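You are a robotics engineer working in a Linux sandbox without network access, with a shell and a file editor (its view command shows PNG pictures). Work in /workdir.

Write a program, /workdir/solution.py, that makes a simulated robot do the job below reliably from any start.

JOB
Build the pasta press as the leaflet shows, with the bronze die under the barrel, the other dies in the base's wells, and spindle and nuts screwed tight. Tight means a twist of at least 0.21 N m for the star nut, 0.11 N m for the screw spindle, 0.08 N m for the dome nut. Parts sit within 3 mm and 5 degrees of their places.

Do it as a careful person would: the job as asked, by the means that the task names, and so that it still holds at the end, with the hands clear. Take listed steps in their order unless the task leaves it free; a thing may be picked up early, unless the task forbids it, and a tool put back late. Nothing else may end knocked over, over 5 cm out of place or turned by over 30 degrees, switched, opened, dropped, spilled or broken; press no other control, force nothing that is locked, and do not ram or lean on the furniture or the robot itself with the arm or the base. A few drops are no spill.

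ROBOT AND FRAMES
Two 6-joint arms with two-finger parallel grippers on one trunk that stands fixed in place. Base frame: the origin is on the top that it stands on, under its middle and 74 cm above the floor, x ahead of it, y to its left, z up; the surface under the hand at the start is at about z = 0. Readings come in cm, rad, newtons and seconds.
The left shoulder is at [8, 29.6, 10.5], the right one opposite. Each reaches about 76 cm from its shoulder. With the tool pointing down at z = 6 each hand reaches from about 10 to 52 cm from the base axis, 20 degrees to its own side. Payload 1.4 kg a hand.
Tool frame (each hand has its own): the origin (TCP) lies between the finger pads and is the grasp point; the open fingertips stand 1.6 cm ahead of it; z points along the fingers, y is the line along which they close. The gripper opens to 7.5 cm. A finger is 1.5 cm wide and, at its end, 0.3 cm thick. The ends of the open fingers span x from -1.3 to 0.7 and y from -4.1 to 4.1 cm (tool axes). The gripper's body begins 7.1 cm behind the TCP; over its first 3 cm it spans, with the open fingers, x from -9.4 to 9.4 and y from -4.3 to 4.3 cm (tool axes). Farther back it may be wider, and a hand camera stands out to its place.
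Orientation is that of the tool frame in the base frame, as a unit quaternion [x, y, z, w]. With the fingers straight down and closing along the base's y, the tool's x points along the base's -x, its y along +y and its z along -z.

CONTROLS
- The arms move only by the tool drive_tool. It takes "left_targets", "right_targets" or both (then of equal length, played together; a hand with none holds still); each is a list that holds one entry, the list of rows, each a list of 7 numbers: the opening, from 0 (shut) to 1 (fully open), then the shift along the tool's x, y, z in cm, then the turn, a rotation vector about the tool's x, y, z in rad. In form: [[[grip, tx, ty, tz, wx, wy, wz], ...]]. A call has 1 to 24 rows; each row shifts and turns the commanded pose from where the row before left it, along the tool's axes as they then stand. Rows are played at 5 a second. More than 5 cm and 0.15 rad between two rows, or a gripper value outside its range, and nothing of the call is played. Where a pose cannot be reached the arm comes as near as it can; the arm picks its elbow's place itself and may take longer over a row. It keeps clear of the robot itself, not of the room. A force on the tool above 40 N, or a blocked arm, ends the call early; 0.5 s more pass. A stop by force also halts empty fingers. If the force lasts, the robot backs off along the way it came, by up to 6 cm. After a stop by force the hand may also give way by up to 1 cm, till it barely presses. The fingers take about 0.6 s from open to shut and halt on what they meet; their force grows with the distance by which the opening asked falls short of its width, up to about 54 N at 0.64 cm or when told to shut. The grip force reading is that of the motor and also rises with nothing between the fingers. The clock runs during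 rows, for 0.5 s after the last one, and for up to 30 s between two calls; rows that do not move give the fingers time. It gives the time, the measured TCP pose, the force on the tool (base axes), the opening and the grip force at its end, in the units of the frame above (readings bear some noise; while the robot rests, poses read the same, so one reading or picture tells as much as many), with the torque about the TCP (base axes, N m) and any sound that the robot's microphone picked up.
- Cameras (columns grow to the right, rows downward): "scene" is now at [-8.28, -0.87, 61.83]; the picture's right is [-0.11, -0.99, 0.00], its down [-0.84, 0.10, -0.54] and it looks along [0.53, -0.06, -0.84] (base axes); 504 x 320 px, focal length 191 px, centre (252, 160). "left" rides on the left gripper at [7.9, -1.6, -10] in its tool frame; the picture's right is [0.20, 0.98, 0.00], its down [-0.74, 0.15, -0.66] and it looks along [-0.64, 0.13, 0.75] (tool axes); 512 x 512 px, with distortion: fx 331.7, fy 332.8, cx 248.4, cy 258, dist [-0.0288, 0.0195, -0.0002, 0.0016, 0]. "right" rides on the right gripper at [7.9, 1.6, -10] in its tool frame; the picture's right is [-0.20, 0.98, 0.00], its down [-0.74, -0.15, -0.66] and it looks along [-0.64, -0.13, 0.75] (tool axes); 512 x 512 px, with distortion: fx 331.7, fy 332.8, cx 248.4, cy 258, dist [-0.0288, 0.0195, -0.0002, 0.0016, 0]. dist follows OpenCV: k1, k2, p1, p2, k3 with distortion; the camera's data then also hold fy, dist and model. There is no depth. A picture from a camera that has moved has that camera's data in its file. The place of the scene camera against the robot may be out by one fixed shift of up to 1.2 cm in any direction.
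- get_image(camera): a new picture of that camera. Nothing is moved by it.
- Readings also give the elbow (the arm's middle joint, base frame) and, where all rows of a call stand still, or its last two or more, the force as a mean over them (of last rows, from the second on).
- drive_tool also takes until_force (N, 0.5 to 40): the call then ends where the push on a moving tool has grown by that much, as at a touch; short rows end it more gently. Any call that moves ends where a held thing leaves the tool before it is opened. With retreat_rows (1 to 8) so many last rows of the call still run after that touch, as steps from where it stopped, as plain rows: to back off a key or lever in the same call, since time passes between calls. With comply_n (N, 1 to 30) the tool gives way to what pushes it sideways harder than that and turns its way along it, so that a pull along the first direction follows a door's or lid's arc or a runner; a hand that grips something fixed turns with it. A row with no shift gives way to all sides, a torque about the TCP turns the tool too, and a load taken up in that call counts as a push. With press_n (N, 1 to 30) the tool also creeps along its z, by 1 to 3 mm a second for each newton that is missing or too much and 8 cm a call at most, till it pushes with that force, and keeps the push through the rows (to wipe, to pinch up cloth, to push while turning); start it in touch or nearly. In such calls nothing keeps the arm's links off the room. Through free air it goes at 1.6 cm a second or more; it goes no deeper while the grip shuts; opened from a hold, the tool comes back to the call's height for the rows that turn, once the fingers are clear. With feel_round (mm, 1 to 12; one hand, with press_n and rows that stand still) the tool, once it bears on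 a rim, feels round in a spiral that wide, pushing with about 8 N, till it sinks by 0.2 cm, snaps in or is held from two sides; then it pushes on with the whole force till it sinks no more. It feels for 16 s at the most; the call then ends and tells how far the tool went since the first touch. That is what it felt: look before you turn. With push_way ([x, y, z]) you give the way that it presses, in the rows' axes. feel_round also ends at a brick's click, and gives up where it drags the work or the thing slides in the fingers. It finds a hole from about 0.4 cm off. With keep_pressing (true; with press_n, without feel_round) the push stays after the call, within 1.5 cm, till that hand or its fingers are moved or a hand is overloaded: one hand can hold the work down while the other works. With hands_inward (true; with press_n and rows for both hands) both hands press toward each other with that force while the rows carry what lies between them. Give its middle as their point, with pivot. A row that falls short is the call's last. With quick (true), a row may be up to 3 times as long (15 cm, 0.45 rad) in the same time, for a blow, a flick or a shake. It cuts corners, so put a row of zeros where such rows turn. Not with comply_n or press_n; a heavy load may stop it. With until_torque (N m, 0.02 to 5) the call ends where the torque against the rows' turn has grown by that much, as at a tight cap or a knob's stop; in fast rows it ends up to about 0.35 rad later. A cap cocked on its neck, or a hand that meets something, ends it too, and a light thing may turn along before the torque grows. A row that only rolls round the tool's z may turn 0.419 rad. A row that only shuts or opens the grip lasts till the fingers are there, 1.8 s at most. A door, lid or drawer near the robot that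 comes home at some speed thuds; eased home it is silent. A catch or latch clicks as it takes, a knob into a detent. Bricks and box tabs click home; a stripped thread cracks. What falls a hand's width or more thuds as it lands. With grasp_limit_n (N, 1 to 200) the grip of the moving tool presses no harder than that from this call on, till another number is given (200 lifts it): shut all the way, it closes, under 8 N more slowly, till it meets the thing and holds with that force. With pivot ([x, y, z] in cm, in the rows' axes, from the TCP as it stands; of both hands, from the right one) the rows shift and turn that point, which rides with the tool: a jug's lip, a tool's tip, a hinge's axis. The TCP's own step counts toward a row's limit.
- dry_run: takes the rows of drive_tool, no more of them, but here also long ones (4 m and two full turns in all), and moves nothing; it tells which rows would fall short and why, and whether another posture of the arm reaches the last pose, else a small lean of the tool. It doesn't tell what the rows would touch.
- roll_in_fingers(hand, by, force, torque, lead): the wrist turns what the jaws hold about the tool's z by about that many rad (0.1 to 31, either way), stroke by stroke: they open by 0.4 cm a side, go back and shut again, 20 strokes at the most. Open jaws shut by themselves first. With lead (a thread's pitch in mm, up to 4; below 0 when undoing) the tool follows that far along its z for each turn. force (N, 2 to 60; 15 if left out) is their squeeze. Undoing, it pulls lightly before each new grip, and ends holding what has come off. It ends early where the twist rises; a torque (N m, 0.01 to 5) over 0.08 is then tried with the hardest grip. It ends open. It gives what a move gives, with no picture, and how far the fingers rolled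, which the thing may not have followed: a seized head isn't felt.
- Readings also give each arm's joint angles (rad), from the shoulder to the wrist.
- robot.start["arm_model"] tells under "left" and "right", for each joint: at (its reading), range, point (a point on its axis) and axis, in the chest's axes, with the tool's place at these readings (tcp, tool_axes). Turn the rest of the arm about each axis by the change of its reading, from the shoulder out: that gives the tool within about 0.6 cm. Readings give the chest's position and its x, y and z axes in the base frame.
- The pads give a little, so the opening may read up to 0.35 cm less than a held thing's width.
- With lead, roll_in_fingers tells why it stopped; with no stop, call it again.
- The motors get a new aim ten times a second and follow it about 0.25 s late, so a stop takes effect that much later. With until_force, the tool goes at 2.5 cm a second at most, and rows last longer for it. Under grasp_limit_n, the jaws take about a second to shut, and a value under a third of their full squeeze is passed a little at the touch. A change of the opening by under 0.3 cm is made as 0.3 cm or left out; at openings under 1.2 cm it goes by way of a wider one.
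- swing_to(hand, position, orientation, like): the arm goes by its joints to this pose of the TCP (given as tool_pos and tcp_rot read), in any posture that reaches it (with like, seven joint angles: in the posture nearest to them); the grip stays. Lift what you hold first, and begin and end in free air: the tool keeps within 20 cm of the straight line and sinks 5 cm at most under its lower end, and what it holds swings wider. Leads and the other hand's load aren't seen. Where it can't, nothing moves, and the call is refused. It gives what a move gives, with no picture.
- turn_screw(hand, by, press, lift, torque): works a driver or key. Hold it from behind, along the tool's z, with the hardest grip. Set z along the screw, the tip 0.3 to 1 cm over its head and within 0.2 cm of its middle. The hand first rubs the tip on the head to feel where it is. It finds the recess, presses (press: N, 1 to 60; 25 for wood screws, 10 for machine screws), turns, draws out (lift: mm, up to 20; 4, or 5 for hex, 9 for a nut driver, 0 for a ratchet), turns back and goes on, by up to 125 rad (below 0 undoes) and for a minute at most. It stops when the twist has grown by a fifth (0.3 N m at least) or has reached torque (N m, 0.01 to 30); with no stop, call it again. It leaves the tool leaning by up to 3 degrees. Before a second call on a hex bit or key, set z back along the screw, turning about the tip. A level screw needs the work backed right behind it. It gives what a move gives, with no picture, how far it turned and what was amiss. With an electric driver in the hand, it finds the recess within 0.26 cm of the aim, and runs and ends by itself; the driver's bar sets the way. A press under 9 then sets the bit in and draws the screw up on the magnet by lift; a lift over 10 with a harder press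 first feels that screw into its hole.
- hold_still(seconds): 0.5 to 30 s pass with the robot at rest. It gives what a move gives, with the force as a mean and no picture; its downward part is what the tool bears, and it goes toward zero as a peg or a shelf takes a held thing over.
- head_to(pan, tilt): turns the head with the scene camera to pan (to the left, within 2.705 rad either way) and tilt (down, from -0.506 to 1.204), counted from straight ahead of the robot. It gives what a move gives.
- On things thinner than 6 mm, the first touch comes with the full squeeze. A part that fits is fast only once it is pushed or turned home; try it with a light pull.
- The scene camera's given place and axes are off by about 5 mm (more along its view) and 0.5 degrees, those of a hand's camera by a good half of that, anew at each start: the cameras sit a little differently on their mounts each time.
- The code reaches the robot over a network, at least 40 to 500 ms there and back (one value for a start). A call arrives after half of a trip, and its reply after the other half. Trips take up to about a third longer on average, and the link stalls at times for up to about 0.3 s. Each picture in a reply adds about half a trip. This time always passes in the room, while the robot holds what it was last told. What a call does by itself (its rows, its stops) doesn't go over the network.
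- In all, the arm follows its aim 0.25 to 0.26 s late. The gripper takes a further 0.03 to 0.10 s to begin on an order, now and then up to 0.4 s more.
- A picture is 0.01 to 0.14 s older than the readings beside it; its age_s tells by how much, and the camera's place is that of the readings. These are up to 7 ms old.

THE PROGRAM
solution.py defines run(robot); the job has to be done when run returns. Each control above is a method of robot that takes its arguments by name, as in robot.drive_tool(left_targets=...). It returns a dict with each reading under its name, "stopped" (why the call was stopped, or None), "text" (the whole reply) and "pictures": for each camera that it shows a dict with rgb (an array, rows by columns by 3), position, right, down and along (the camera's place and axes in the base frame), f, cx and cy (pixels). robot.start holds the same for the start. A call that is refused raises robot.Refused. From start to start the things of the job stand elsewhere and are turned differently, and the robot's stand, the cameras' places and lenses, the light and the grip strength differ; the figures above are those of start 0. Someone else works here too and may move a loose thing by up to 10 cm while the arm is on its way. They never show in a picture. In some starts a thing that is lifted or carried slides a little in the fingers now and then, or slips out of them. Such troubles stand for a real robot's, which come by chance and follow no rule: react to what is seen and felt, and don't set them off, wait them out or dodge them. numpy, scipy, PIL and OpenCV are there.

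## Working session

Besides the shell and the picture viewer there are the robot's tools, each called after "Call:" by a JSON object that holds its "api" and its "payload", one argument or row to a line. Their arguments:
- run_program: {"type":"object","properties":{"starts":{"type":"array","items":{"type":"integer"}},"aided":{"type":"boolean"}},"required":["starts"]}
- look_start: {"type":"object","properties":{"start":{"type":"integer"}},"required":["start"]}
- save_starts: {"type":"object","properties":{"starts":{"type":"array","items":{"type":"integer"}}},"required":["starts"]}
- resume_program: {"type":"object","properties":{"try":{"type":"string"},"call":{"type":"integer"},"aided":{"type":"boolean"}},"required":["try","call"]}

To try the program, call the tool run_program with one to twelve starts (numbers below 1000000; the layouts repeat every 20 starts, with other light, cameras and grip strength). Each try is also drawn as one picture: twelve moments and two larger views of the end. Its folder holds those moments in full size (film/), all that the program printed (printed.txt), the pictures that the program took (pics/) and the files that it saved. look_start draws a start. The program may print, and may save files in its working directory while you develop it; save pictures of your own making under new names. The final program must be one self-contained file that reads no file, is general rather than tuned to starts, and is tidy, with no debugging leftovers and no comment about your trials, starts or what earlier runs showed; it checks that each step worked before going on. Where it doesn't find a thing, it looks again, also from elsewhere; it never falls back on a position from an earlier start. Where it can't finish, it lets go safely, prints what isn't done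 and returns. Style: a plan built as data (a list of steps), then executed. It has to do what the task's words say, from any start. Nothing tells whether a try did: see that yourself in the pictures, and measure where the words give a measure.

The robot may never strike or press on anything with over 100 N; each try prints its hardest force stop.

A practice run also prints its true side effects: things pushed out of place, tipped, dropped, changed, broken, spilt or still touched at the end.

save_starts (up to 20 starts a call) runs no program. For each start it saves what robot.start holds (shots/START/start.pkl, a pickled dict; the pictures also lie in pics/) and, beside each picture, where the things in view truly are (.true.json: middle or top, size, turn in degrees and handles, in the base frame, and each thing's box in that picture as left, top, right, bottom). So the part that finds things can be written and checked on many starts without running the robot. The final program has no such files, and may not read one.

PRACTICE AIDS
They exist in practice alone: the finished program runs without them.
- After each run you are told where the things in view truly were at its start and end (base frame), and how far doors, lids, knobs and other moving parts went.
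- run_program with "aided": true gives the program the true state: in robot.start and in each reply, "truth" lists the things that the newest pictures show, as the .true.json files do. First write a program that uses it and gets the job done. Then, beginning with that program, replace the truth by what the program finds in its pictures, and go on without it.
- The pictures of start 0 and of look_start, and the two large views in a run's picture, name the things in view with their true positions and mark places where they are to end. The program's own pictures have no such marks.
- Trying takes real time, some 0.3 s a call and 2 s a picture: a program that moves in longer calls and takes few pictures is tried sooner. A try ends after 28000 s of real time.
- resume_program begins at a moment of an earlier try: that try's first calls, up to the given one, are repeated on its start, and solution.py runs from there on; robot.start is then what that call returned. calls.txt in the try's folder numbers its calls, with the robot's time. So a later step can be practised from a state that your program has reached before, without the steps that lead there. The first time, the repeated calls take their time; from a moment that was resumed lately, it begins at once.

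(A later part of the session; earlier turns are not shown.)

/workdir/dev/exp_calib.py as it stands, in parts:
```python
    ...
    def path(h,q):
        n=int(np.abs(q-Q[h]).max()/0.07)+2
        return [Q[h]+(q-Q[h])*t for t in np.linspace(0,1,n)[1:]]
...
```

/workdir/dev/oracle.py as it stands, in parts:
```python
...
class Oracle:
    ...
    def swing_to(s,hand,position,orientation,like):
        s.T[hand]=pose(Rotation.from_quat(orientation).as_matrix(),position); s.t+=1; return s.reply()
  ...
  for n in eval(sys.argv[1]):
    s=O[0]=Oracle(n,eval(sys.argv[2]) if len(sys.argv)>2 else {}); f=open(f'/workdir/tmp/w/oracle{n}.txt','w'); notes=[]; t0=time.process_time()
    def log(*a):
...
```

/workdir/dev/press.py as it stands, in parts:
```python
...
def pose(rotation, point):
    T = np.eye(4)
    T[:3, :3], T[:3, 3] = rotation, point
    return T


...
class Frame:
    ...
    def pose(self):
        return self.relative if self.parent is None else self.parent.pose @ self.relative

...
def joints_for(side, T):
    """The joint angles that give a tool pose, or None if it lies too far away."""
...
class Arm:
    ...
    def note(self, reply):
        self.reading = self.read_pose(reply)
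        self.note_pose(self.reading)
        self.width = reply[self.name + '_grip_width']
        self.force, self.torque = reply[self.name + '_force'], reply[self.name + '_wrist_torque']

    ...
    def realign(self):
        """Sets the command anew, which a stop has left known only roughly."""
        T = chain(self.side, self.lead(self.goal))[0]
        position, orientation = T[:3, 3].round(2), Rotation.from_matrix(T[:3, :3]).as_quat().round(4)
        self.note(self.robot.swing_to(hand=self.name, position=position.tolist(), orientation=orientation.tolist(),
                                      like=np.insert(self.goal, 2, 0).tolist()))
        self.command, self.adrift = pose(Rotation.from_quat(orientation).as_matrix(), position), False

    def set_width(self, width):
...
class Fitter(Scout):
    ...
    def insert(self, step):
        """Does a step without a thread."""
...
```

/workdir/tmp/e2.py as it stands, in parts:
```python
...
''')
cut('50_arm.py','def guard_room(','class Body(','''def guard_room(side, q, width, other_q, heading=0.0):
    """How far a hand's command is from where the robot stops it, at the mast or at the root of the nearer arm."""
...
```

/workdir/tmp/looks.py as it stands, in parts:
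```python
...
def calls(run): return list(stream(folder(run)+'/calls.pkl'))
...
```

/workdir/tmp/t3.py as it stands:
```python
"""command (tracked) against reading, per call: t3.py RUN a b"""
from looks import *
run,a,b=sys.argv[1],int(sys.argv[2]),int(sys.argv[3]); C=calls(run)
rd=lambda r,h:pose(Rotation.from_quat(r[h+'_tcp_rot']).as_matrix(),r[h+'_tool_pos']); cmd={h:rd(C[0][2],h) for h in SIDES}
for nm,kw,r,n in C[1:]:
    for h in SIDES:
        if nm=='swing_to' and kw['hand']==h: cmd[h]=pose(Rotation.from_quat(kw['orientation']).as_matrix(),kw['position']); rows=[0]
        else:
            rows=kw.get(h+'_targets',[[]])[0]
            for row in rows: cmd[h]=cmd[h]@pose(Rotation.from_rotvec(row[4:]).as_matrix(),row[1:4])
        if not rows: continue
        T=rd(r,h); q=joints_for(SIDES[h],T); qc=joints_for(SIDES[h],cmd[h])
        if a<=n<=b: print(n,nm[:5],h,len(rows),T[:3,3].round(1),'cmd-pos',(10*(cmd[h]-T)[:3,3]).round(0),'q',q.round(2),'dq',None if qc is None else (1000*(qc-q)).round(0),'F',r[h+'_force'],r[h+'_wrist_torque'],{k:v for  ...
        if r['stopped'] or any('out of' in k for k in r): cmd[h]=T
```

```bash
cd /workdir && python3 - <<'EOF'
import sys,re
sys.path.insert(0,'/workdir/tmp'); from ed import *
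sub('50_arm.py',
"""        self.note(self.robot.swing_to(hand=self.name, position=position.tolist(), orientation=orientation.tolist(),
                                      like=np.insert(self.goal, 2, 0).tolist()))
        self.command, self.adrift = pose(Rotation.from_quat(orientation).as_matrix(), position), False
""",
"""        with suppress(self.robot.Refused):  # it is tried again before the next way
            self.note(self.robot.swing_to(hand=self.name, position=position.tolist(), orientation=orientation.tolist(),
                                          like=np.insert(self.goal, 2, 0).tolist()))
            self.command, self.adrift = pose(Rotation.from_quat(orientation).as_matrix(), position), False
""")
EOF
cat build.py; python3 build.py full; cat solution.py; echo '{"limit":11500}' > dev/cfg.json; rm -rf src_v32; cp -r src src_v32; python3 -m pyflakes dev/press.py 2>&1 | head; python3 dev/oracle.py "[17]" | cut -c1-300; pgrep -af python; df -h /workdir | tail -1
```

```text
import glob,sys
src=''.join(open(f).read() for f in sorted(glob.glob('/workdir/src/*.py')))
open('/workdir/dev/press.py','w').write(src)
if len(sys.argv)>1 and sys.argv[1]=='final': open('/workdir/solution.py','w').write(''.join(l for l in src.splitlines(True) if '# DEBUG' not in l))
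elif len(sys.argv)>1: open('/workdir/solution.py','w').write(f"import sys\nsys.path.insert(0,'/workdir/dev')\nfrom {sys.argv[1]} import run\n")
import sys
sys.path.insert(0,'/workdir/dev')
from full import run
python3.13: No module named pyflakes
17 sim 1733 (gripped 202) calls 855 pics 219 cpu 64 ['4: staged 0.1', '5:  4.9', 'r126', '14: staged 1.0', 'l108', 'l114', '17: staged 5.3', 'l108'] {} [np.float64(0.36), np.float64(0.36), np.float64(0.32), np.float64(0.52)]
/dev/vda        252G  4.2G   77G   6% /
```

Call:
{"api": "run_program", "payload": {
  "starts": [209,217,200,208]
}}

```text
start 209: the program ran to its end; ended at 2238 s after 1045 calls; force stops 0; side effects: none; picture: runs/032_start209/film.png
truly, at the start (base frame, cm): press base middle [23.9, 14.0, 10.8], turned -100.0 degrees; short pillar middle [36.3, 39.0, 3.6], turned -95.0 degrees; long pillar middle [36.8, 44.5, 5.6], turned -95.0 degrees; brass washer middle [30.6, 45.0, 1.8], turned -95.0 degrees; short pillar middle [35.4, 28.0, 3.6], turned -95.0 degrees; long pillar middle [35.9, 33.5, 5.6], turned -95.0 degrees; brass washer middle [30.1, 39.5, 1.8], turned -95.0 degrees; die plate middle [12.9, -5.9, 0.7], turned -88.0 degrees; crosshead bar middle [19.0, 36.2, 1.1], turned -98.0 degrees; bronze die middle [31.1, -0.1, 0.7], turned -91.0 degrees; white die middle [23.4, -9.0, 0.7], turned -74.0 degrees; brass barrel middle [33.0, -17.4, 3.1], turned -72.0 degrees; nylon piston middle [15.9, -17.8, 2.5], turned -92.0 degrees; hand wheel middle [30.3, -30.8, 1.2], turned -99.0 degrees; star nut middle [7.1, 44.9, 1.0], turned -115.0 degrees; screw spindle middle [29.1, 31.3, 6.8], turned -95.0 degrees
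truly, at the end (base frame, cm): press base middle [23.9, 14.0, 10.8], turned -100.0 degrees; short pillar middle [25.8, 7.4, 4.6], turned -97.0 degrees; long pillar middle [25.8, 7.4, 13.4], turned -137.0 degrees; brass washer middle [25.8, 7.5, 20.0], turned -151.0 degrees; short pillar middle [27.9, 19.6, 4.6], turned 161.0 degrees; long pillar middle [27.9, 19.6, 13.4], turned -60.0 degrees; brass washer middle [27.9, 19.6, 20.0], turned -110.0 degrees; die plate middle [26.9, 13.5, 8.0], turned -99.0 degrees; crosshead bar middle [26.8, 13.5, 19.2], turned -100.0 degrees; white die middle [20.2, 18.3, 2.5], turned -28.0 degrees; steel die middle [18.9, 11.2, 2.5], turned -108.0 degrees; brass barrel middle [26.9, 13.5, 11.8], turned -26.0 degrees; nylon piston middle [26.9, 13.4, 12.1], turned -34.0 degrees; hand wheel middle [26.8, 13.4, 24.5], turned 125.0 degrees; star nut middle [25.8, 7.4, 21.2], turned 112.0 degrees; star nut middle [27.9, 19.6, 21.2], turned -20.0 degrees
fitting the dome nut: the right arm fell short
The press is built.
real 8257 cpu 204

start 217: the program ran to its end; ended at 1930 s after 831 calls; force stops 0; side effects: none; picture: runs/032_start217/film.png
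truly, at the start (base frame, cm): press base middle [29.2, 8.9, 10.8], turned -80.0 degrees; short pillar middle [45.0, 36.8, 3.6], turned -89.0 degrees; long pillar middle [44.9, 42.3, 5.6], turned -89.0 degrees; brass washer middle [38.7, 42.2, 1.8], turned -89.0 degrees; short pillar middle [45.3, 25.8, 3.6], turned -89.0 degrees; long pillar middle [45.1, 31.3, 5.6], turned -89.0 degrees; brass washer middle [38.8, 36.7, 1.8], turned -89.0 degrees; die plate middle [17.0, -12.1, 0.7], turned -90.0 degrees; crosshead bar middle [27.7, 30.4, 1.1], turned -124.0 degrees; bronze die middle [33.4, -5.8, 0.7], turned -83.0 degrees; white die middle [26.3, -11.1, 0.7], turned -79.0 degrees; brass barrel middle [35.7, -22.3, 3.1], turned -90.0 degrees; nylon piston middle [24.0, -24.7, 2.5], turned -69.0 degrees; hand wheel middle [32.2, -35.0, 1.2], turned -80.0 degrees; star nut middle [18.3, 29.4, 1.0], turned -74.0 degrees; star nut middle [14.9, 45.1, 1.0], turned -105.0 degrees
truly, at the end (base frame, cm): press base middle [29.3, 8.8, 10.8], turned -79.0 degrees; short pillar middle [33.4, 3.3, 4.5], turned -87.0 degrees; long pillar middle [33.5, 3.3, 13.4], turned -119.0 degrees; brass washer middle [33.5, 3.4, 20.0], turned -141.0 degrees; short pillar middle [31.1, 15.4, 4.5], turned 177.0 degrees; long pillar middle [31.0, 15.5, 13.4], turned -68.0 degrees; brass washer middle [31.0, 15.5, 20.0], turned -128.0 degrees; die plate middle [32.3, 9.4, 8.0], turned -79.0 degrees; crosshead bar middle [32.3, 9.4, 19.2], turned -79.0 degrees; white die middle [24.3, 11.4, 2.5], turned -92.0 degrees; steel die middle [25.8, 4.4, 2.5], turned -171.0 degrees; brass barrel middle [32.2, 9.4, 11.8], turned -23.0 degrees; nylon piston middle [32.1, 9.4, 12.1], turned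 -101.0 degrees; hand wheel middle [32.2, -35.0, 1.2], turned -80.0 degrees; star nut middle [31.0, 15.5, 21.2], turned -34.0 degrees; star nut middle [33.5, 3.3, 21.2], turned 77.0 degrees
fitting the piston: the piston is not where it should be
fitting the star nut: the star nut does not get tight
fitting the star nut: the star nut does not get tight
fitting the spindle: the left arm stopped in row 6 (left hand): the held thing left the tool; the commanded pose is now the measured one
fitting the spindle: the left arm fell short
fitting the spindle: the left arm fell short
fitting the spindle: the left arm fell short
fitting the spindle: the left arm fell short
fitting the spindle: the left arm fell short
Stopped, as fitting the spindle failed 6 times. Not done: spindle, wheel, dome nut
taking the hands away: the left arm fell short
taking the hands away: the left arm fell short
taking the hands away: the left arm fell short
taking the hands away: the left arm fell short
taking the hands away: the left arm fell short
taking the hands away: the left arm fell short
The hands are not clear.
real 6776 cpu 164

start 200: the program ran to its end; ended at 2633 s after 1152 calls; force stops 0; side effects: none; picture: runs/032_start200/film.png
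truly, at the start (base frame, cm): press base middle [33.1, -17.1, 10.8], turned -59.0 degrees; short pillar middle [38.2, 12.0, 3.6], turned -48.0 degrees; long pillar middle [34.5, 16.1, 5.6], turned -48.0 degrees; brass washer middle [29.9, 11.9, 1.8], turned -48.0 degrees; short pillar middle [45.5, 3.8, 3.6], turned -48.0 degrees; long pillar middle [41.8, 7.9, 5.6], turned -48.0 degrees; brass washer middle [33.6, 7.8, 1.8], turned -48.0 degrees; die plate middle [46.2, -34.2, 0.7], turned -50.0 degrees; crosshead bar middle [15.5, -5.6, 1.1], turned -63.0 degrees; bronze die middle [50.2, -22.6, 0.7], turned -54.0 degrees; white die middle [55.1, -27.1, 0.7], turned -45.0 degrees; steel die middle [15.0, 25.2, 0.7], turned -28.0 degrees; brass barrel middle [60.3, -33.7, 3.1], turned -41.0 degrees; nylon piston middle [43.0, -43.8, 2.5], turned -56.0 degrees; hand wheel middle [67.8, -43.2, 1.2], turned -41.0 degrees; star nut middle [21.6, 7.8, 1.0], turned -68.0 degrees
truly, at the end (base frame, cm): press base middle [33.1, -17.1, 10.8], turned -59.0 degrees; short pillar middle [38.9, -20.8, 4.6], turned -59.0 degrees; long pillar middle [38.9, -20.8, 13.4], turned -80.0 degrees; brass washer middle [38.8, -20.8, 20.0], turned -69.0 degrees; short pillar middle [32.5, -10.2, 4.5], turned -100.0 degrees; long pillar middle [32.5, -10.1, 13.4], turned -71.0 degrees; brass washer middle [32.5, -10.2, 20.0], turned -49.0 degrees; die plate middle [35.7, -15.4, 8.0], turned -59.0 degrees; crosshead bar middle [35.6, -15.5, 19.2], turned -59.0 degrees; white die middle [27.5, -16.3, 2.5], turned 45.0 degrees; steel die middle [31.3, -22.4, 2.5], turned -174.0 degrees; brass barrel middle [35.6, -15.5, 11.8], turned -3.0 degrees; nylon piston middle [35.5, -15.5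, 12.1], turned -2.0 degrees; hand wheel middle [35.6, -15.6, 24.5], turned -133.0 degrees; star nut middle [38.9, -20.8, 21.2], turned -84.0 degrees; star nut middle [32.5, -10.2, 21.2], turned -145.0 degrees
fitting the bronze die: the left arm fell short
fitting the piston: the piston is not where it should be
fitting the star nut: the star nut does not get tight
fitting the dome nut: the dome nut does not get tight
fitting the dome nut: the fingers missed the dome nut
The press is built.
real 9820 cpu 195

start 208: the program ran to its end; ended at 3130 s after 1271 calls; force stops 0; side effects: none; picture: runs/032_start208/film.png
truly, at the start (base frame, cm): press base middle [28.5, 14.8, 10.8], turned -97.0 degrees; short pillar middle [35.7, 42.5, 3.6], turned -78.0 degrees; long pillar middle [34.7, 47.9, 5.6], turned -61.0 degrees; brass washer middle [28.7, 46.7, 1.8], turned -79.0 degrees; short pillar middle [37.8, 31.7, 3.6], turned -79.0 degrees; long pillar middle [36.8, 37.1, 5.6], turned -79.0 degrees; brass washer middle [29.7, 41.3, 1.8], turned -79.0 degrees; die plate middle [13.6, -0.5, 0.7], turned -81.0 degrees; crosshead bar middle [14.9, 24.5, 1.1], turned -93.0 degrees; bronze die middle [35.2, 0.3, 0.7], turned -72.0 degrees; white die middle [26.0, -8.6, 0.7], turned -116.0 degrees; steel die middle [33.5, 56.4, 0.7], turned -97.0 degrees; brass barrel middle [31.4, -16.6, 3.1], turned -87.0 degrees; nylon piston middle [9.3, -13.5, 2.5], turned -77.0 degrees; hand wheel middle [29.7, -30.3, 1.2], turned -66.0 degrees; star nut middle [7.0, 45.6, 1.0], turned -60.0 degrees
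truly, at the end (base frame, cm): press base middle [28.5, 14.8, 10.8], turned -97.0 degrees; short pillar middle [30.8, 8.2, 4.6], turned -116.0 degrees; long pillar middle [30.7, 8.3, 13.4], turned -109.0 degrees; brass washer middle [32.2, 20.6, 20.0], turned -119.0 degrees; short pillar middle [32.2, 20.7, 4.5], turned 165.0 degrees; long pillar middle [32.2, 20.6, 13.4], turned -56.0 degrees; die plate middle [31.6, 14.4, 8.0], turned -97.0 degrees; crosshead bar middle [31.5, 14.5, 19.2], turned -97.0 degrees; white die middle [24.5, 18.9, 2.5], turned -49.0 degrees; steel die middle [23.7, 11.8, 2.5], turned -167.0 degrees; brass barrel middle [31.5, 14.5, 11.8], turned -31.0 degrees; nylon piston middle [31.3, 14.5, 12.1], turned 14.0 degrees; hand wheel middle [31.5, 14.5, 24.5], turned -22.0 degrees; star nut middle [32.2, 20.6, 21.2], turned 155.0 degrees; star nut middle [30.7, 8.3, 21.2], turned -85.0 degrees; screw spindle middle [31.5, 14.5, 20.7], turned -76.0 degrees
fitting the die plate: the right arm cannot reach that far
fitting the die plate: the right arm cannot reach that far
fitting the star nut: the star nut does not get tight
fitting the dome nut: the dome nut does not get tight
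The press is built.
real 10755 cpu 235
```

```bash
cd /workdir; grep -n "STEP 15" -A75 runs/032_start217/log.txt | grep -v "option\|sight" | cut -c1-330
```

```text
768: 766 1805.9 STEP 15 spindle
769- 766 1805.9 grasp left 0.97 50 False
770- 767 1811.8    travel left [-0.9 2.2 0.5 mm -0.2 0.2 0.8 deg] True
771- 769 1812.8    look left rack 0.82 d0.8; spindle 0.79 d0.8
772- 772 1816.7    slack spindle 0.70 202 0.71 199 False
773- 772 1816.7    look left rack 0.74 d0.3; spindle 0.70 d0.4
774- 773 1820.0    approach [0.49 0.48 0.12]
775- 774 1821.2 gripped 3.12 off [-0.7 0.4 0.5 mm -0.2 0.0 -0.3 deg]
776- 775 1823.0 STOPPED stopped in row 6 (left hand): the held thing left the tool; the commanded pose is now the measured one
777- 775 1823.0 TROUBLE the left arm stopped in row 6 (left hand): the held thing left the tool; the commanded pose is now the measured one
778- 775 1823.0 SAVED 15 real 6500 cpu 151
779- 780 1831.6    travel left [-0.8 -0.8 -0.4 mm -0.1 -0.3 0.3 deg] False
780- 781 1831.6    look scene rack 0.57 d0.1; base 0.80 d0.2; die plate 0.77 d0.2; crosshead 0.80 d0.2; wheel 0.88 d0.2; barrel 0.87 d0.2; piston 0.87 d0.2; white die 0.97 d0.2; steel die 0.99 d0.2; star nut 0.81 d0.2; star nut 0.77 d0.1; dome nut 0.95 d0.1; long pillar 0.87 d0.2; long pillar 0.78 d0.2; leaflet 1.00 d0.1
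788- 781 1831.6 search ['spindle'] [39.7  28.63  6.72]
789- 782 1837.2    travel left [0.6 5.3 -0.9 mm -1.0 0.4 0.4 deg] True
790- 784 1838.2    slack rack 0.46 282 0.76 278 True
791- 784 1838.2    look left rack 0.76 d11.1
792- 784 1838.2 grasp left 1.34 55 False
793- 785 1843.6    travel left [0.7 0.9 -1.1 mm -0.5 0.1 -0.6 deg] False
794- 786 1843.6    look left rack 0.79 d0.7; spindle 0.79 d0.9
795- 789 1847.7    slack spindle 0.73 167 0.72 169 False
796- 789 1847.7    look left rack 0.73 d1.7; spindle 0.73 d1.4
797- 790 1851.0    approach [0.45 0.3  0.5 ]
798- 791 1852.6 gripped 3.12 off [-0.7 -0.0 0.3 mm -0.3 -0.2 -0.1 deg]
799- 794 1863.3    travel left [9.0 0.5 3.0 mm -0.2 1.8 1.6 deg] True
800- 798 1871.5    travel right [0.4 -0.4 0.2 mm 0.3 0.0 0.1 deg] False
801- 800 1871.5    slack spindle 0.71 280 0.71 283 False
802- 800 1871.5    slack spindle 0.71 280 0.71 284 False
803- 800 1871.5    look left right base 0.85 d1.3; crosshead 0.82 d1.2; barrel 0.84 d1.3; star nut 0.93 d1.3; star nut 0.92 d1.6; washer 0.79 d1.3; washer 0.72 d1.2; long pillar 0.99 d1.3; leaflet 0.93 d1.2; spindle 0.77 d1.0
804- 801 1876.5    approach [-2.84  0.14 -4.6 ]
805- 802 1879.1    approach [-0.91 -0.82 -5.24]
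806- 803 1881.7    approach [-0.45  0.12 -1.5 ]
807- 805 1881.7    slack spindle 0.70 279 0.71 280 False
808- 805 1881.7    slack spindle 0.70 279 0.71 276 False
809- 805 1881.7    look left right base 0.87 d0.5; crosshead 0.85 d0.5; barrel 0.85 d0.5; star nut 0.93 d0.4; star nut 0.92 d0.6; washer 0.87 d0.5; washer 0.68 d0.5; long pillar 0.99 d0.5; leaflet 0.92 d0.4; spindle 0.74 d0.2
810- 805 1881.7 miss [-1.8 0.4 -1.2 mm 0.1 0.7 -0.1 deg] sd [0.3 0.3 0.2 mm 0.2 0.2 0.8 deg]
811- 806 1886.5    approach [-0.74 -0.83 -1.2 ]
812- 807 1889.1    approach [-0.81  0.18 -1.31]
813- 808 1891.7    approach [ 0.08 -0.01 -0.4 ]
814- 810 1891.7    slack spindle 0.71 279 0.71 277 False
815- 810 1891.7    slack spindle 0.71 279 0.70 275 False
816- 810 1891.7    look left right base 0.86 d0.3; crosshead 0.87 d0.3; barrel 0.84 d0.3; star nut 0.95 d0.4; star nut 0.92 d0.3; washer 0.80 d0.4; washer 0.73 d0.3; long pillar 1.00 d0.3; leaflet 0.92 d0.4; spindle 0.78 d0.2
817- 810 1891.7 miss [-0.4 0.3 -0.5 mm 0.3 0.1 -0.1 deg] sd [0.3 0.2 0.2 mm 0.2 0.2 0.8 deg]
818- 811 1896.1 in 0.13
819- 813 1896.1    look left right base 0.85 d0.4; crosshead 0.84 d0.4; barrel 0.83 d0.4; star nut 0.94 d0.5; star nut 0.93 d0.4; washer 0.77 d0.4; washer 0.91 d0.4; long pillar 0.99 d0.4; leaflet 0.92 d0.4; spindle 0.87 d0.4
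820- 813 1896.1 seen [-0.3 -1.3 1.4 mm -0.4 0.6 -0.1 deg]
821- 815 1902.0 down [-0.7 -1.2 0.1 mm -0.3 0.1 -0.0 deg]
822- 819 1907.4    slack spindle 0.74 271 0.74 271 False
823- 819 1907.4    slack spindle 0.74 271 0.74 270 False
824- 819 1907.4    look left right base 0.82 d0.2; crosshead 0.82 d0.2; barrel 0.84 d0.2; star nut 0.78 d0.4; star nut 0.89 d0.2; washer 0.82 d0.2; washer 0.86 d0.3; long pillar 1.00 d0.2; leaflet 0.94 d0.2; spindle 0.85 d0.2
825- 819 1907.4 started [0.01 1.07 0.  ]
826- 819 1907.4 stroke left 50.00 114.27
827- 821 1918.5 NOTE left hand out of reach, approached as far as the arm can row 5 (row 5: the arm can't take that pose from this posture; short by 1.4 cm and 0.052 rad)
828- 821 1918.5 TROUBLE the left arm fell short
829- 821 1918.5 SAVED 15 real 6755 cpu 164
830- 822 1920.4 NOTE left hand out of reach, approached as far as the arm can row 6 (row 6: joint 4 at its end (1 is at the shoulder); short by 1.9 cm and 0.087 rad)
831- 822 1920.4 TROUBLE the left arm fell short
832- 822 1920.4 SAVED 15 real 6760 cpu 164
833- 823 1921.8 NOTE left hand out of reach, approached as far as the arm can row 2 (row 2: joint 4 at its end (1 is at the shoulder); short by 1.0 cm and 0.052 rad)
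834- 823 1921.8 TROUBLE the left arm fell short
835- 823 1921.8 SAVED 15 real 6763 cpu 164
836- 824 1922.8 NOTE left hand out of reach, approached as far as the arm can row 1 (row 1: joint 4 at its end (1 is at the shoulder); short by 2.6 cm and 0.122 rad)
837- 824 1922.8 TROUBLE the left arm fell short
838- 824 1922.8 SAVED 15 real 6765 cpu 164
839- 825 1924.0 NOTE left hand out of reach, approached as far as the arm can row 1 (row 1: joint 4 at its end (1 is at the shoulder); short by 2.7 cm and 0.122 rad)
840- 825 1924.0 TROUBLE the left arm fell short
841- 826 1924.9 NOTE left hand out of reach, approached as far as the arm can row 1 (row 1: joint 4 at its end (1 is at the shoulder); short by 2.8 cm and 0.122 rad)
842- 826 1924.9 TROUBLE the left arm fell short
843- 827 1926.0 NOTE left hand out of reach, approached as far as the arm can row 1 (row 1: joint 4 at its end (1 is at the shoulder); short by 2.7 cm and 0.122 rad)
```

View /workdir/runs/032_start217/film.png

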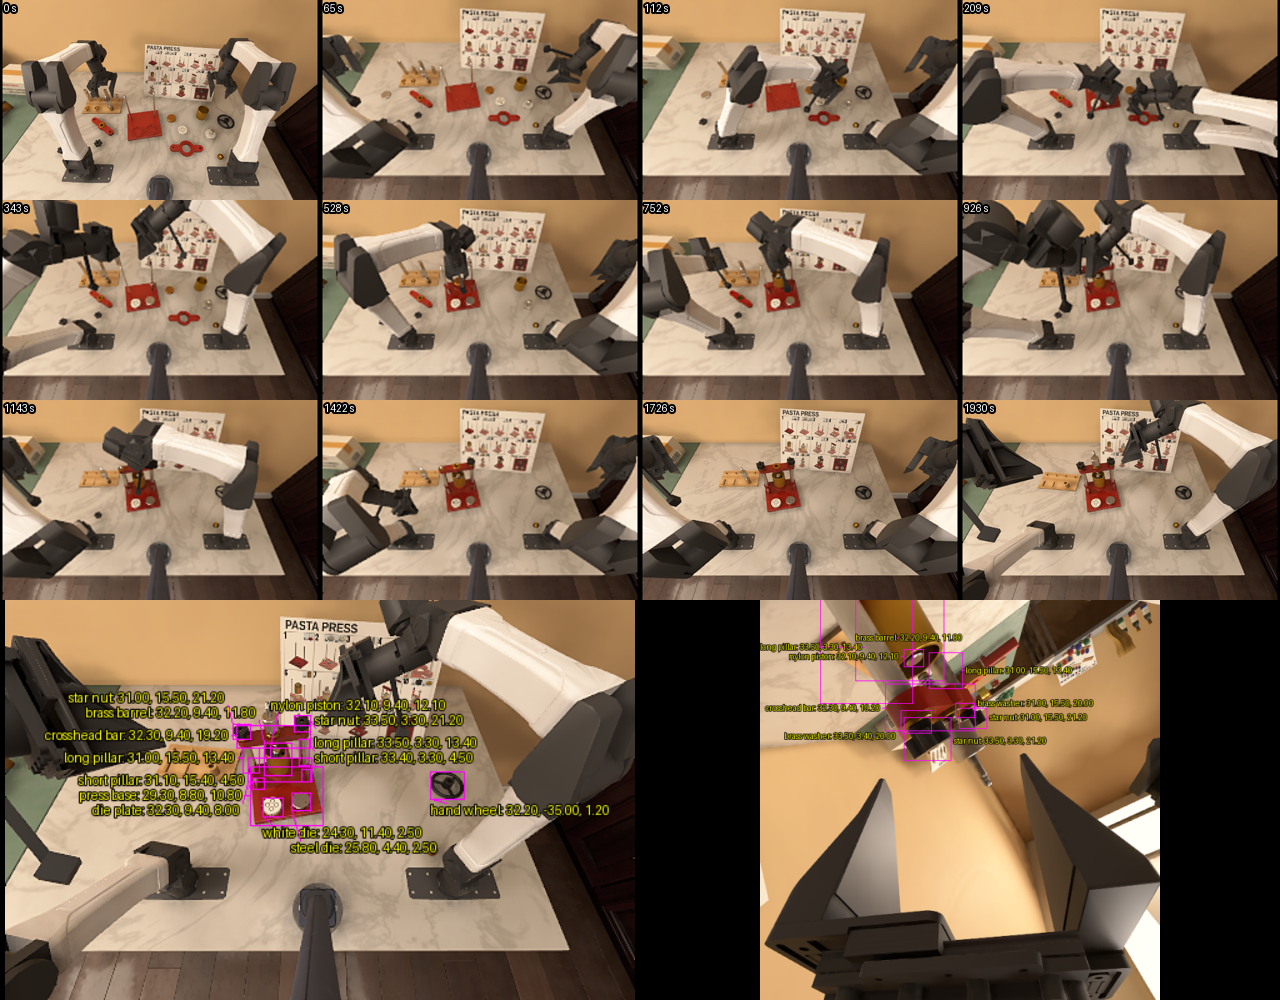

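```bash
cd /workdir/tmp && python3 t3.py 032_start217 815 831 | cut -c1-250; python3 - <<'EOF'
from looks import *
C=calls('032_start217')
rd=lambda r,h:pose(Rotation.from_quat(r[h+'_tcp_rot']).as_matrix(),r[h+'_tool_pos'])
for i,(nm,kw,r,n) in enumerate(C):
    if n in (820,821):
        prev=[c for c in C[:i] if 'left_tool_pos' in c[2]][-1][2]; T=rd(prev,'left')
        print(n,nm,r['left_joint angles'])
        for row in kw['left_targets'][0]:
            T=T@pose(Rotation.from_rotvec(row[4:]).as_matrix(),row[1:4]); print('   ',T[:3,3],joints_for(-1,T))
    if 820<=n<=825: print(n,r['left_joint angles'],r['left_elbow'])
EOF
cd ..; for s in 209 200 208; do echo == $s; grep "TROUBLE\|NOTE\|STOPPED" runs/032_start$s/log.txt | grep -v "torque against" | cut -c1-260; done
```

```text
815 drive left 3 [32.7 10.3 22.6] cmd-pos [ 4.  2. 10.] q [ 0.95 -0.05  1.62  1.15  2.44  0.97] dq [  4. -27.  17. -41.  47.  -2.] F [2.0, -5.4, 3.0] [0.05, 0.42, -0.07] {}  []
816 drive left 12 [32.7 10.7 21.8] cmd-pos [6. 2. 9.] q [ 0.57 -0.38  1.98  0.64  1.44 -0.09] dq [-14.   3. -23.  -3.  -9. -33.] F [-3.9, -0.6, -6.1] [-0.16, -0.04, 0.06] {'until_torque': 0.24}  []
817 drive left 2 [32.9 10.7 22.1] cmd-pos [4. 1. 6.] q [ 0.57 -0.38  1.97  0.64  1.43 -0.11] dq [ -6.   2. -16.  -2.   3.  -8.] F [-2.6, -1.0, -2.1] [-0.01, 0.01, 0.03] {}  []
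820 drive left 24 [13.  23.4 61.6] cmd-pos [-8.  1.  4.] q [-2.75 -0.31  1.42  4.2   1.76 -3.09] dq [-6.  8.  9. 13. 13. 19.] F [2.1, 2.4, 0.6] [0.08, 0.02, 0.06] {}  []
821 drive left 24 [20.2 20.8 57. ] cmd-pos [ 103. -108. -329.] q [-2.85 -0.45  1.41  4.09  1.79 -2.87] dq [ 3839.   505.    -9. -2618.   612.  4072.] F [0.0, 0.2, -0.9] [0.01, -0.07, 0.03] {}  ['left hand out of reach, approached as far as the arm ca
822 drive left 20 [16.6 20.2 41.8] cmd-pos [-337.  156.  -54.] q [-2.95 -0.44  1.4   3.4   1.94 -2.74] dq [  368.    -2.     9. -1865.  -151.   679.] F [-1.0, 0.3, -1.9] [-0.01, -0.08, 0.06] {}  ['left hand out of reach, approached as far as the arm 
823 drive left 15 [12.9 19.9 38.1] cmd-pos [-305.  136.   -5.] q [-2.72 -0.45  1.41  3.2   1.81 -2.55] dq [  136.     5.   -14. -1665.   126.   490.] F [-0.5, -0.3, 0.4] [-0.04, -0.07, -0.08] {}  ['left hand out of reach, approached as far as the arm
824 drive left 13 [12.7 20.1 37.6] cmd-pos [-298.  153.  -12.] q [-2.6  -0.45  1.41  3.18  1.71 -2.46] dq [   16.     5.    -3. -1648.   105.   405.] F [-0.1, 0.1, 2.8] [0.01, -0.02, -0.06] {}  ['left hand out of reach, approached as far as the arm c
825 drive left 13 [12.8 20.4 37.2] cmd-pos [-294.  165.  -14.] q [-2.52 -0.46  1.42  3.17  1.63 -2.42] dq [  -60.     7.    -9. -1632.    82.   359.] F [0.5, -0.3, 3.5] [0.01, 0.05, 0.08] {}  ['left hand out of reach, approached as far as the arm can
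826 drive left 13 [12.6 20.2 37. ] cmd-pos [-280.  192.  -16.] q [-2.55 -0.47  1.44  3.16  1.66 -2.43] dq [   25.     8.   -15. -1621.   -38.   377.] F [0.3, 0.5, 1.4] [0.01, 0.02, 0.04] {}  ['left hand out of reach, approached as far as the arm can'
827 drive left 13 [12.7 20.3 36.9] cmd-pos [-285.  179.  -17.] q [-2.55 -0.47  1.44  3.15  1.66 -2.43] dq [    5.     5.   -10. -1618.     5.   371.] F [0.0, 0.8, 2.1] [0.02, -0.02, 0.08] {}  ['left hand out of reach, approached as far as the arm can
828 drive left 13 [12.3 20.4 36.4] cmd-pos [-281.  178.  -15.] q [-2.48 -0.47  1.45  3.13  1.61 -2.39] dq [  -74.     6.    -8. -1595.    48.   337.] F [-0.3, 0.2, 3.7] [0.1, 0.05, -0.08] {}  ['left hand out of reach, approached as far as the arm can
829 drive left 12 [12.3 20.4 36.2] cmd-pos [-269.  200.  -16.] q [-2.46 -0.48  1.46  3.12  1.6  -2.39] dq [  -15.     5.   -13. -1587.    12.   328.] F [0.1, 0.9, 3.9] [0.09, 0.05, 0.01] {}  ['left hand out of reach, approached as far as the arm can'
830 drive left 12 [12.5 20.3 36.3] cmd-pos [-268.  205.  -20.] q [-2.55 -0.48  1.47  3.12  1.66 -2.42] dq [   85.     6.    -7. -1591.   -61.   365.] F [0.8, 1.1, 2.8] [0.01, 0.01, 0.0] {}  ['left hand out of reach, approached as far as the arm can']
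831 drive left 12 [12.6 20.3 36.2] cmd-pos [-281.  178.  -19.] q [-2.55 -0.49  1.48  3.13  1.66 -2.41] dq [    7.     5.    -8. -1591.     2.   356.] F [1.1, 0.1, 4.7] [-0.01, -0.03, 0.06] {}  ['left hand out of reach, approached as far as the arm ca
820 drive_tool [0.387, -0.883, 0.0, 1.333, 0.522, 1.379, 0.056]
    [31.98 10.82 22.34] [ 0.56 -0.39  1.97  0.68  1.4  -0.11]
    [31.82 10.96 22.73] [ 0.56 -0.4   1.96  0.69  1.4  -0.11]
    [31.65 11.13 23.16] [ 0.56 -0.4   1.94  0.71  1.4  -0.11]
    [31.48 11.29 23.6 ] [ 0.56 -0.41  1.92  0.73  1.4  -0.12]
    [31.29 11.47 24.05] [ 0.56 -0.41  1.91  0.75  1.4  -0.12]
    [31.1  11.65 24.55] [ 0.55 -0.41  1.89  0.78  1.39 -0.12]
    [30.83 11.89 25.19] [ 0.55 -0.42  1.86  0.81  1.39 -0.12]
    [30.48 12.22 26.07] [ 0.54 -0.42  1.83  0.85  1.39 -0.12]
    [30.27 12.46 26.88] [ 0.54 -0.42  1.8   0.87  1.38 -0.12]
    [30.9  12.2  29.38] [ 0.53 -0.45  1.78  0.82  1.38 -0.09]
    [30.89 12.55 32.3 ] [ 0.52 -0.48  1.74  0.79  1.38 -0.08]
    [30.48 13.23 36.3 ] [ 0.5  -0.53  1.69  0.76  1.38 -0.06]
    [29.99 13.77 38.82] [ 0.49 -0.56  1.66  0.74  1.38 -0.05]
    [29.31 14.39 41.34] [ 0.48 -0.59  1.63  0.72  1.38 -0.04]
    [28.27 15.21 44.18] [ 0.47 -0.63  1.6   0.69  1.37 -0.02]
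    [26.98 16.11 46.96] [ 0.46 -0.66  1.56  0.67  1.37 -0.01]
    [25.44 17.08 49.63] [ 0.44 -0.7   1.53  0.64  1.37  0.  ]
    [23.64 18.14 52.18] [ 0.43 -0.73  1.49  0.62  1.36  0.02]
    [21.93 19.07 54.24] [ 0.41 -0.76  1.46  0.6   1.35  0.03]
    [20.04 20.03 56.18] [-0.07 -0.81  1.48  0.47  0.92  0.24]
    [18.44 20.81 57.63] [-2.7  -0.44  1.46  4.1   1.74 -3.11]
    [16.74 21.59 59.  ] [-2.73 -0.4   1.45  4.13  1.76 -3.09]
    [14.16 22.72 60.78] [-2.74 -0.34  1.43  4.18  1.77 -3.07]
    [12.52 23.41 61.77] [-2.75 -0.31  1.42  4.21  1.77 -3.07]
820 [0.387, -0.883, 0.0, 1.333, 0.522, 1.379, 0.056] [-10.99, 36.89, 27.32]
821 drive_tool [0.304, -0.756, 0.0, 1.358, 0.634, 1.365, 0.272]
    [14.89 23.06 60.53] [-2.73 -0.34  1.41  4.17  1.72 -3.07]
    [16.4  22.57 59.51] [-2.7  -0.37  1.41  4.14  1.69 -3.05]
    [18.56 21.8  57.87] [-2.63 -0.41  1.42  4.09  1.6  -3.02]
    [20.8  20.9  56.03] [-0.32 -0.78  1.43  0.5   0.78  0.5 ]
    [22.09 20.31 54.81] [ 0.34 -0.72  1.37  0.69  1.41  0.28]
    [23.28 19.71 53.54] [ 0.42 -0.7   1.37  0.73  1.5   0.3 ]
    [24.53 19.03 52.06] [ 0.46 -0.66  1.37  0.76  1.56  0.33]
    [25.65 18.35 50.55] [ 0.49 -0.63  1.38  0.79  1.61  0.37]
    [26.66 17.69 48.99] [ 0.52 -0.6   1.38  0.83  1.65  0.41]
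    [27.54 17.02 47.41] [ 0.55 -0.57  1.38  0.86  1.69  0.45]
    [28.34 16.39 45.83] [ 0.57 -0.53  1.39  0.89  1.73  0.49]
    [29.03 15.77 44.23] [ 0.59 -0.5   1.39  0.93  1.77  0.53]
    [29.64 15.18 42.62] [ 0.62 -0.47  1.39  0.96  1.81  0.57]
    [30.14 14.62 41.01] [ 0.64 -0.43  1.4   0.99  1.85  0.61]
    [30.88 13.62 37.88] [ 0.69 -0.37  1.4   1.06  1.92  0.69]
    [31.3  12.8  34.89] [ 0.73 -0.3   1.41  1.12  2.    0.77]
    [31.46 12.15 32.1 ] [ 0.78 -0.23  1.42  1.19  2.07  0.85]
    [31.43 11.67 29.62] [ 0.82 -0.17  1.42  1.25  2.15  0.93]
    [31.32 11.38 27.73] [ 0.86 -0.11  1.43  1.3   2.21  1.  ]
    [31.18 11.19 26.36] [ 0.89 -0.07  1.43  1.34  2.26  1.05]
    [31.03 11.04 25.22] [ 0.91 -0.03  1.44  1.38  2.3   1.1 ]
    [30.91 10.93 24.37] [ 0.93 -0.    1.44  1.41  2.33  1.13]
    [30.8  10.84 23.71] [0.95 0.03 1.44 1.43 2.36 1.17]
    [30.7  10.76 23.17] [0.96 0.05 1.44 1.45 2.39 1.19]
821 [0.304, -0.756, 0.0, 1.358, 0.634, 1.365, 0.272] [-9.41, 34.78, 29.71]
822 [0.246, -0.754, 0.0, 1.354, 1.321, 1.253, 0.426] [-9.59, 33.9, 29.8]
823 [0.435, -0.761, 0.0, 1.363, 1.518, 1.337, 0.602] [-8.7, 36.8, 29.59]
824 [0.557, -0.759, 0.0, 1.367, 1.532, 1.443, 0.684] [-7.7, 38.61, 29.71]
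825 [0.609, -0.763, 0.0, 1.377, 1.539, 1.506, 0.717] [-7.31, 39.32, 29.58]
== 209
 563 1192.4 STOPPED stopped in row 20 (left hand): the torque grew by the amount asked; the commanded pose is now the measured one
 706 1507.0 STOPPED stopped in row 9 (left hand): the torque grew by the amount asked; the commanded pose is now the measured one
 848 1835.6 STOPPED stopped in row 13 (left hand): the torque grew by the amount asked; the commanded pose is now the measured one
 903 1932.3 NOTE right hand out of reach, approached as far as the arm can row 1 (row 1: the arm would meet the robot's body; short by 0.4 cm and 0.017 rad)
 903 1932.3 TROUBLE the right arm fell short
1038 2226.1 STOPPED stopped in row 4 (right hand): the torque grew by the amount asked; the commanded pose is now the measured one
== 200
 199  466.6 NOTE left hand out of reach, approached as far as the arm can row 9 (row 9: the arm can't take that pose from this posture; short by 1.0 cm and 0.035 rad)
 199  466.6 TROUBLE the left arm fell short
 273  611.6 TROUBLE the piston is not where it should be
 569 1253.5 STOPPED stopped in row 6 (right hand): the torque grew by the amount asked; the commanded pose is now the measured one
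 703 1577.5 TROUBLE the star nut does not get tight
 732 1648.2 STOPPED stopped in row 3 (right hand): the torque grew by the amount asked; the commanded pose is now the measured one
 884 2014.1 STOPPED stopped in row 17 (right hand): the torque grew by the amount asked; the commanded pose is now the measured one
1074 2467.4 TROUBLE the dome nut does not get tight
1095 2519.0 STOPPED stopped in row 5 (right hand): the held thing left the tool; the commanded pose is now the measured one
1111 2539.8 TROUBLE the fingers missed the dome nut
1144 2617.7 STOPPED stopped in row 5 (right hand): the torque grew by the amount asked; the commanded pose is now the measured one
== 208
 215  551.4 TROUBLE the right arm cannot reach that far
 221  571.4 TROUBLE the right arm cannot reach that far
 655 1579.1 STOPPED stopped in row 8 (left hand): the torque grew by the amount asked; the commanded pose is now the measured one
 819 2005.7 TROUBLE the star nut does not get tight
 851 2086.7 STOPPED stopped in row 6 (left hand): the torque grew by the amount asked; the commanded pose is now the measured one
 984 2426.6 STOPPED stopped in row 6 (left hand): the torque grew by the amount asked; the commanded pose is now the measured one
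1187 2960.0 TROUBLE the dome nut does not get tight
1207 3012.7 STOPPED stopped in row 7 (left hand): the held thing left the tool; the commanded pose is now the measured one
1225 3040.1 STOPPED stopped in row 6 (left hand): the held thing left the tool; the commanded pose is now the measured one
1259 3106.5 STOPPED stopped in row 3 (left hand): the torque grew by the amount asked; the commanded pose is now the measured one
```

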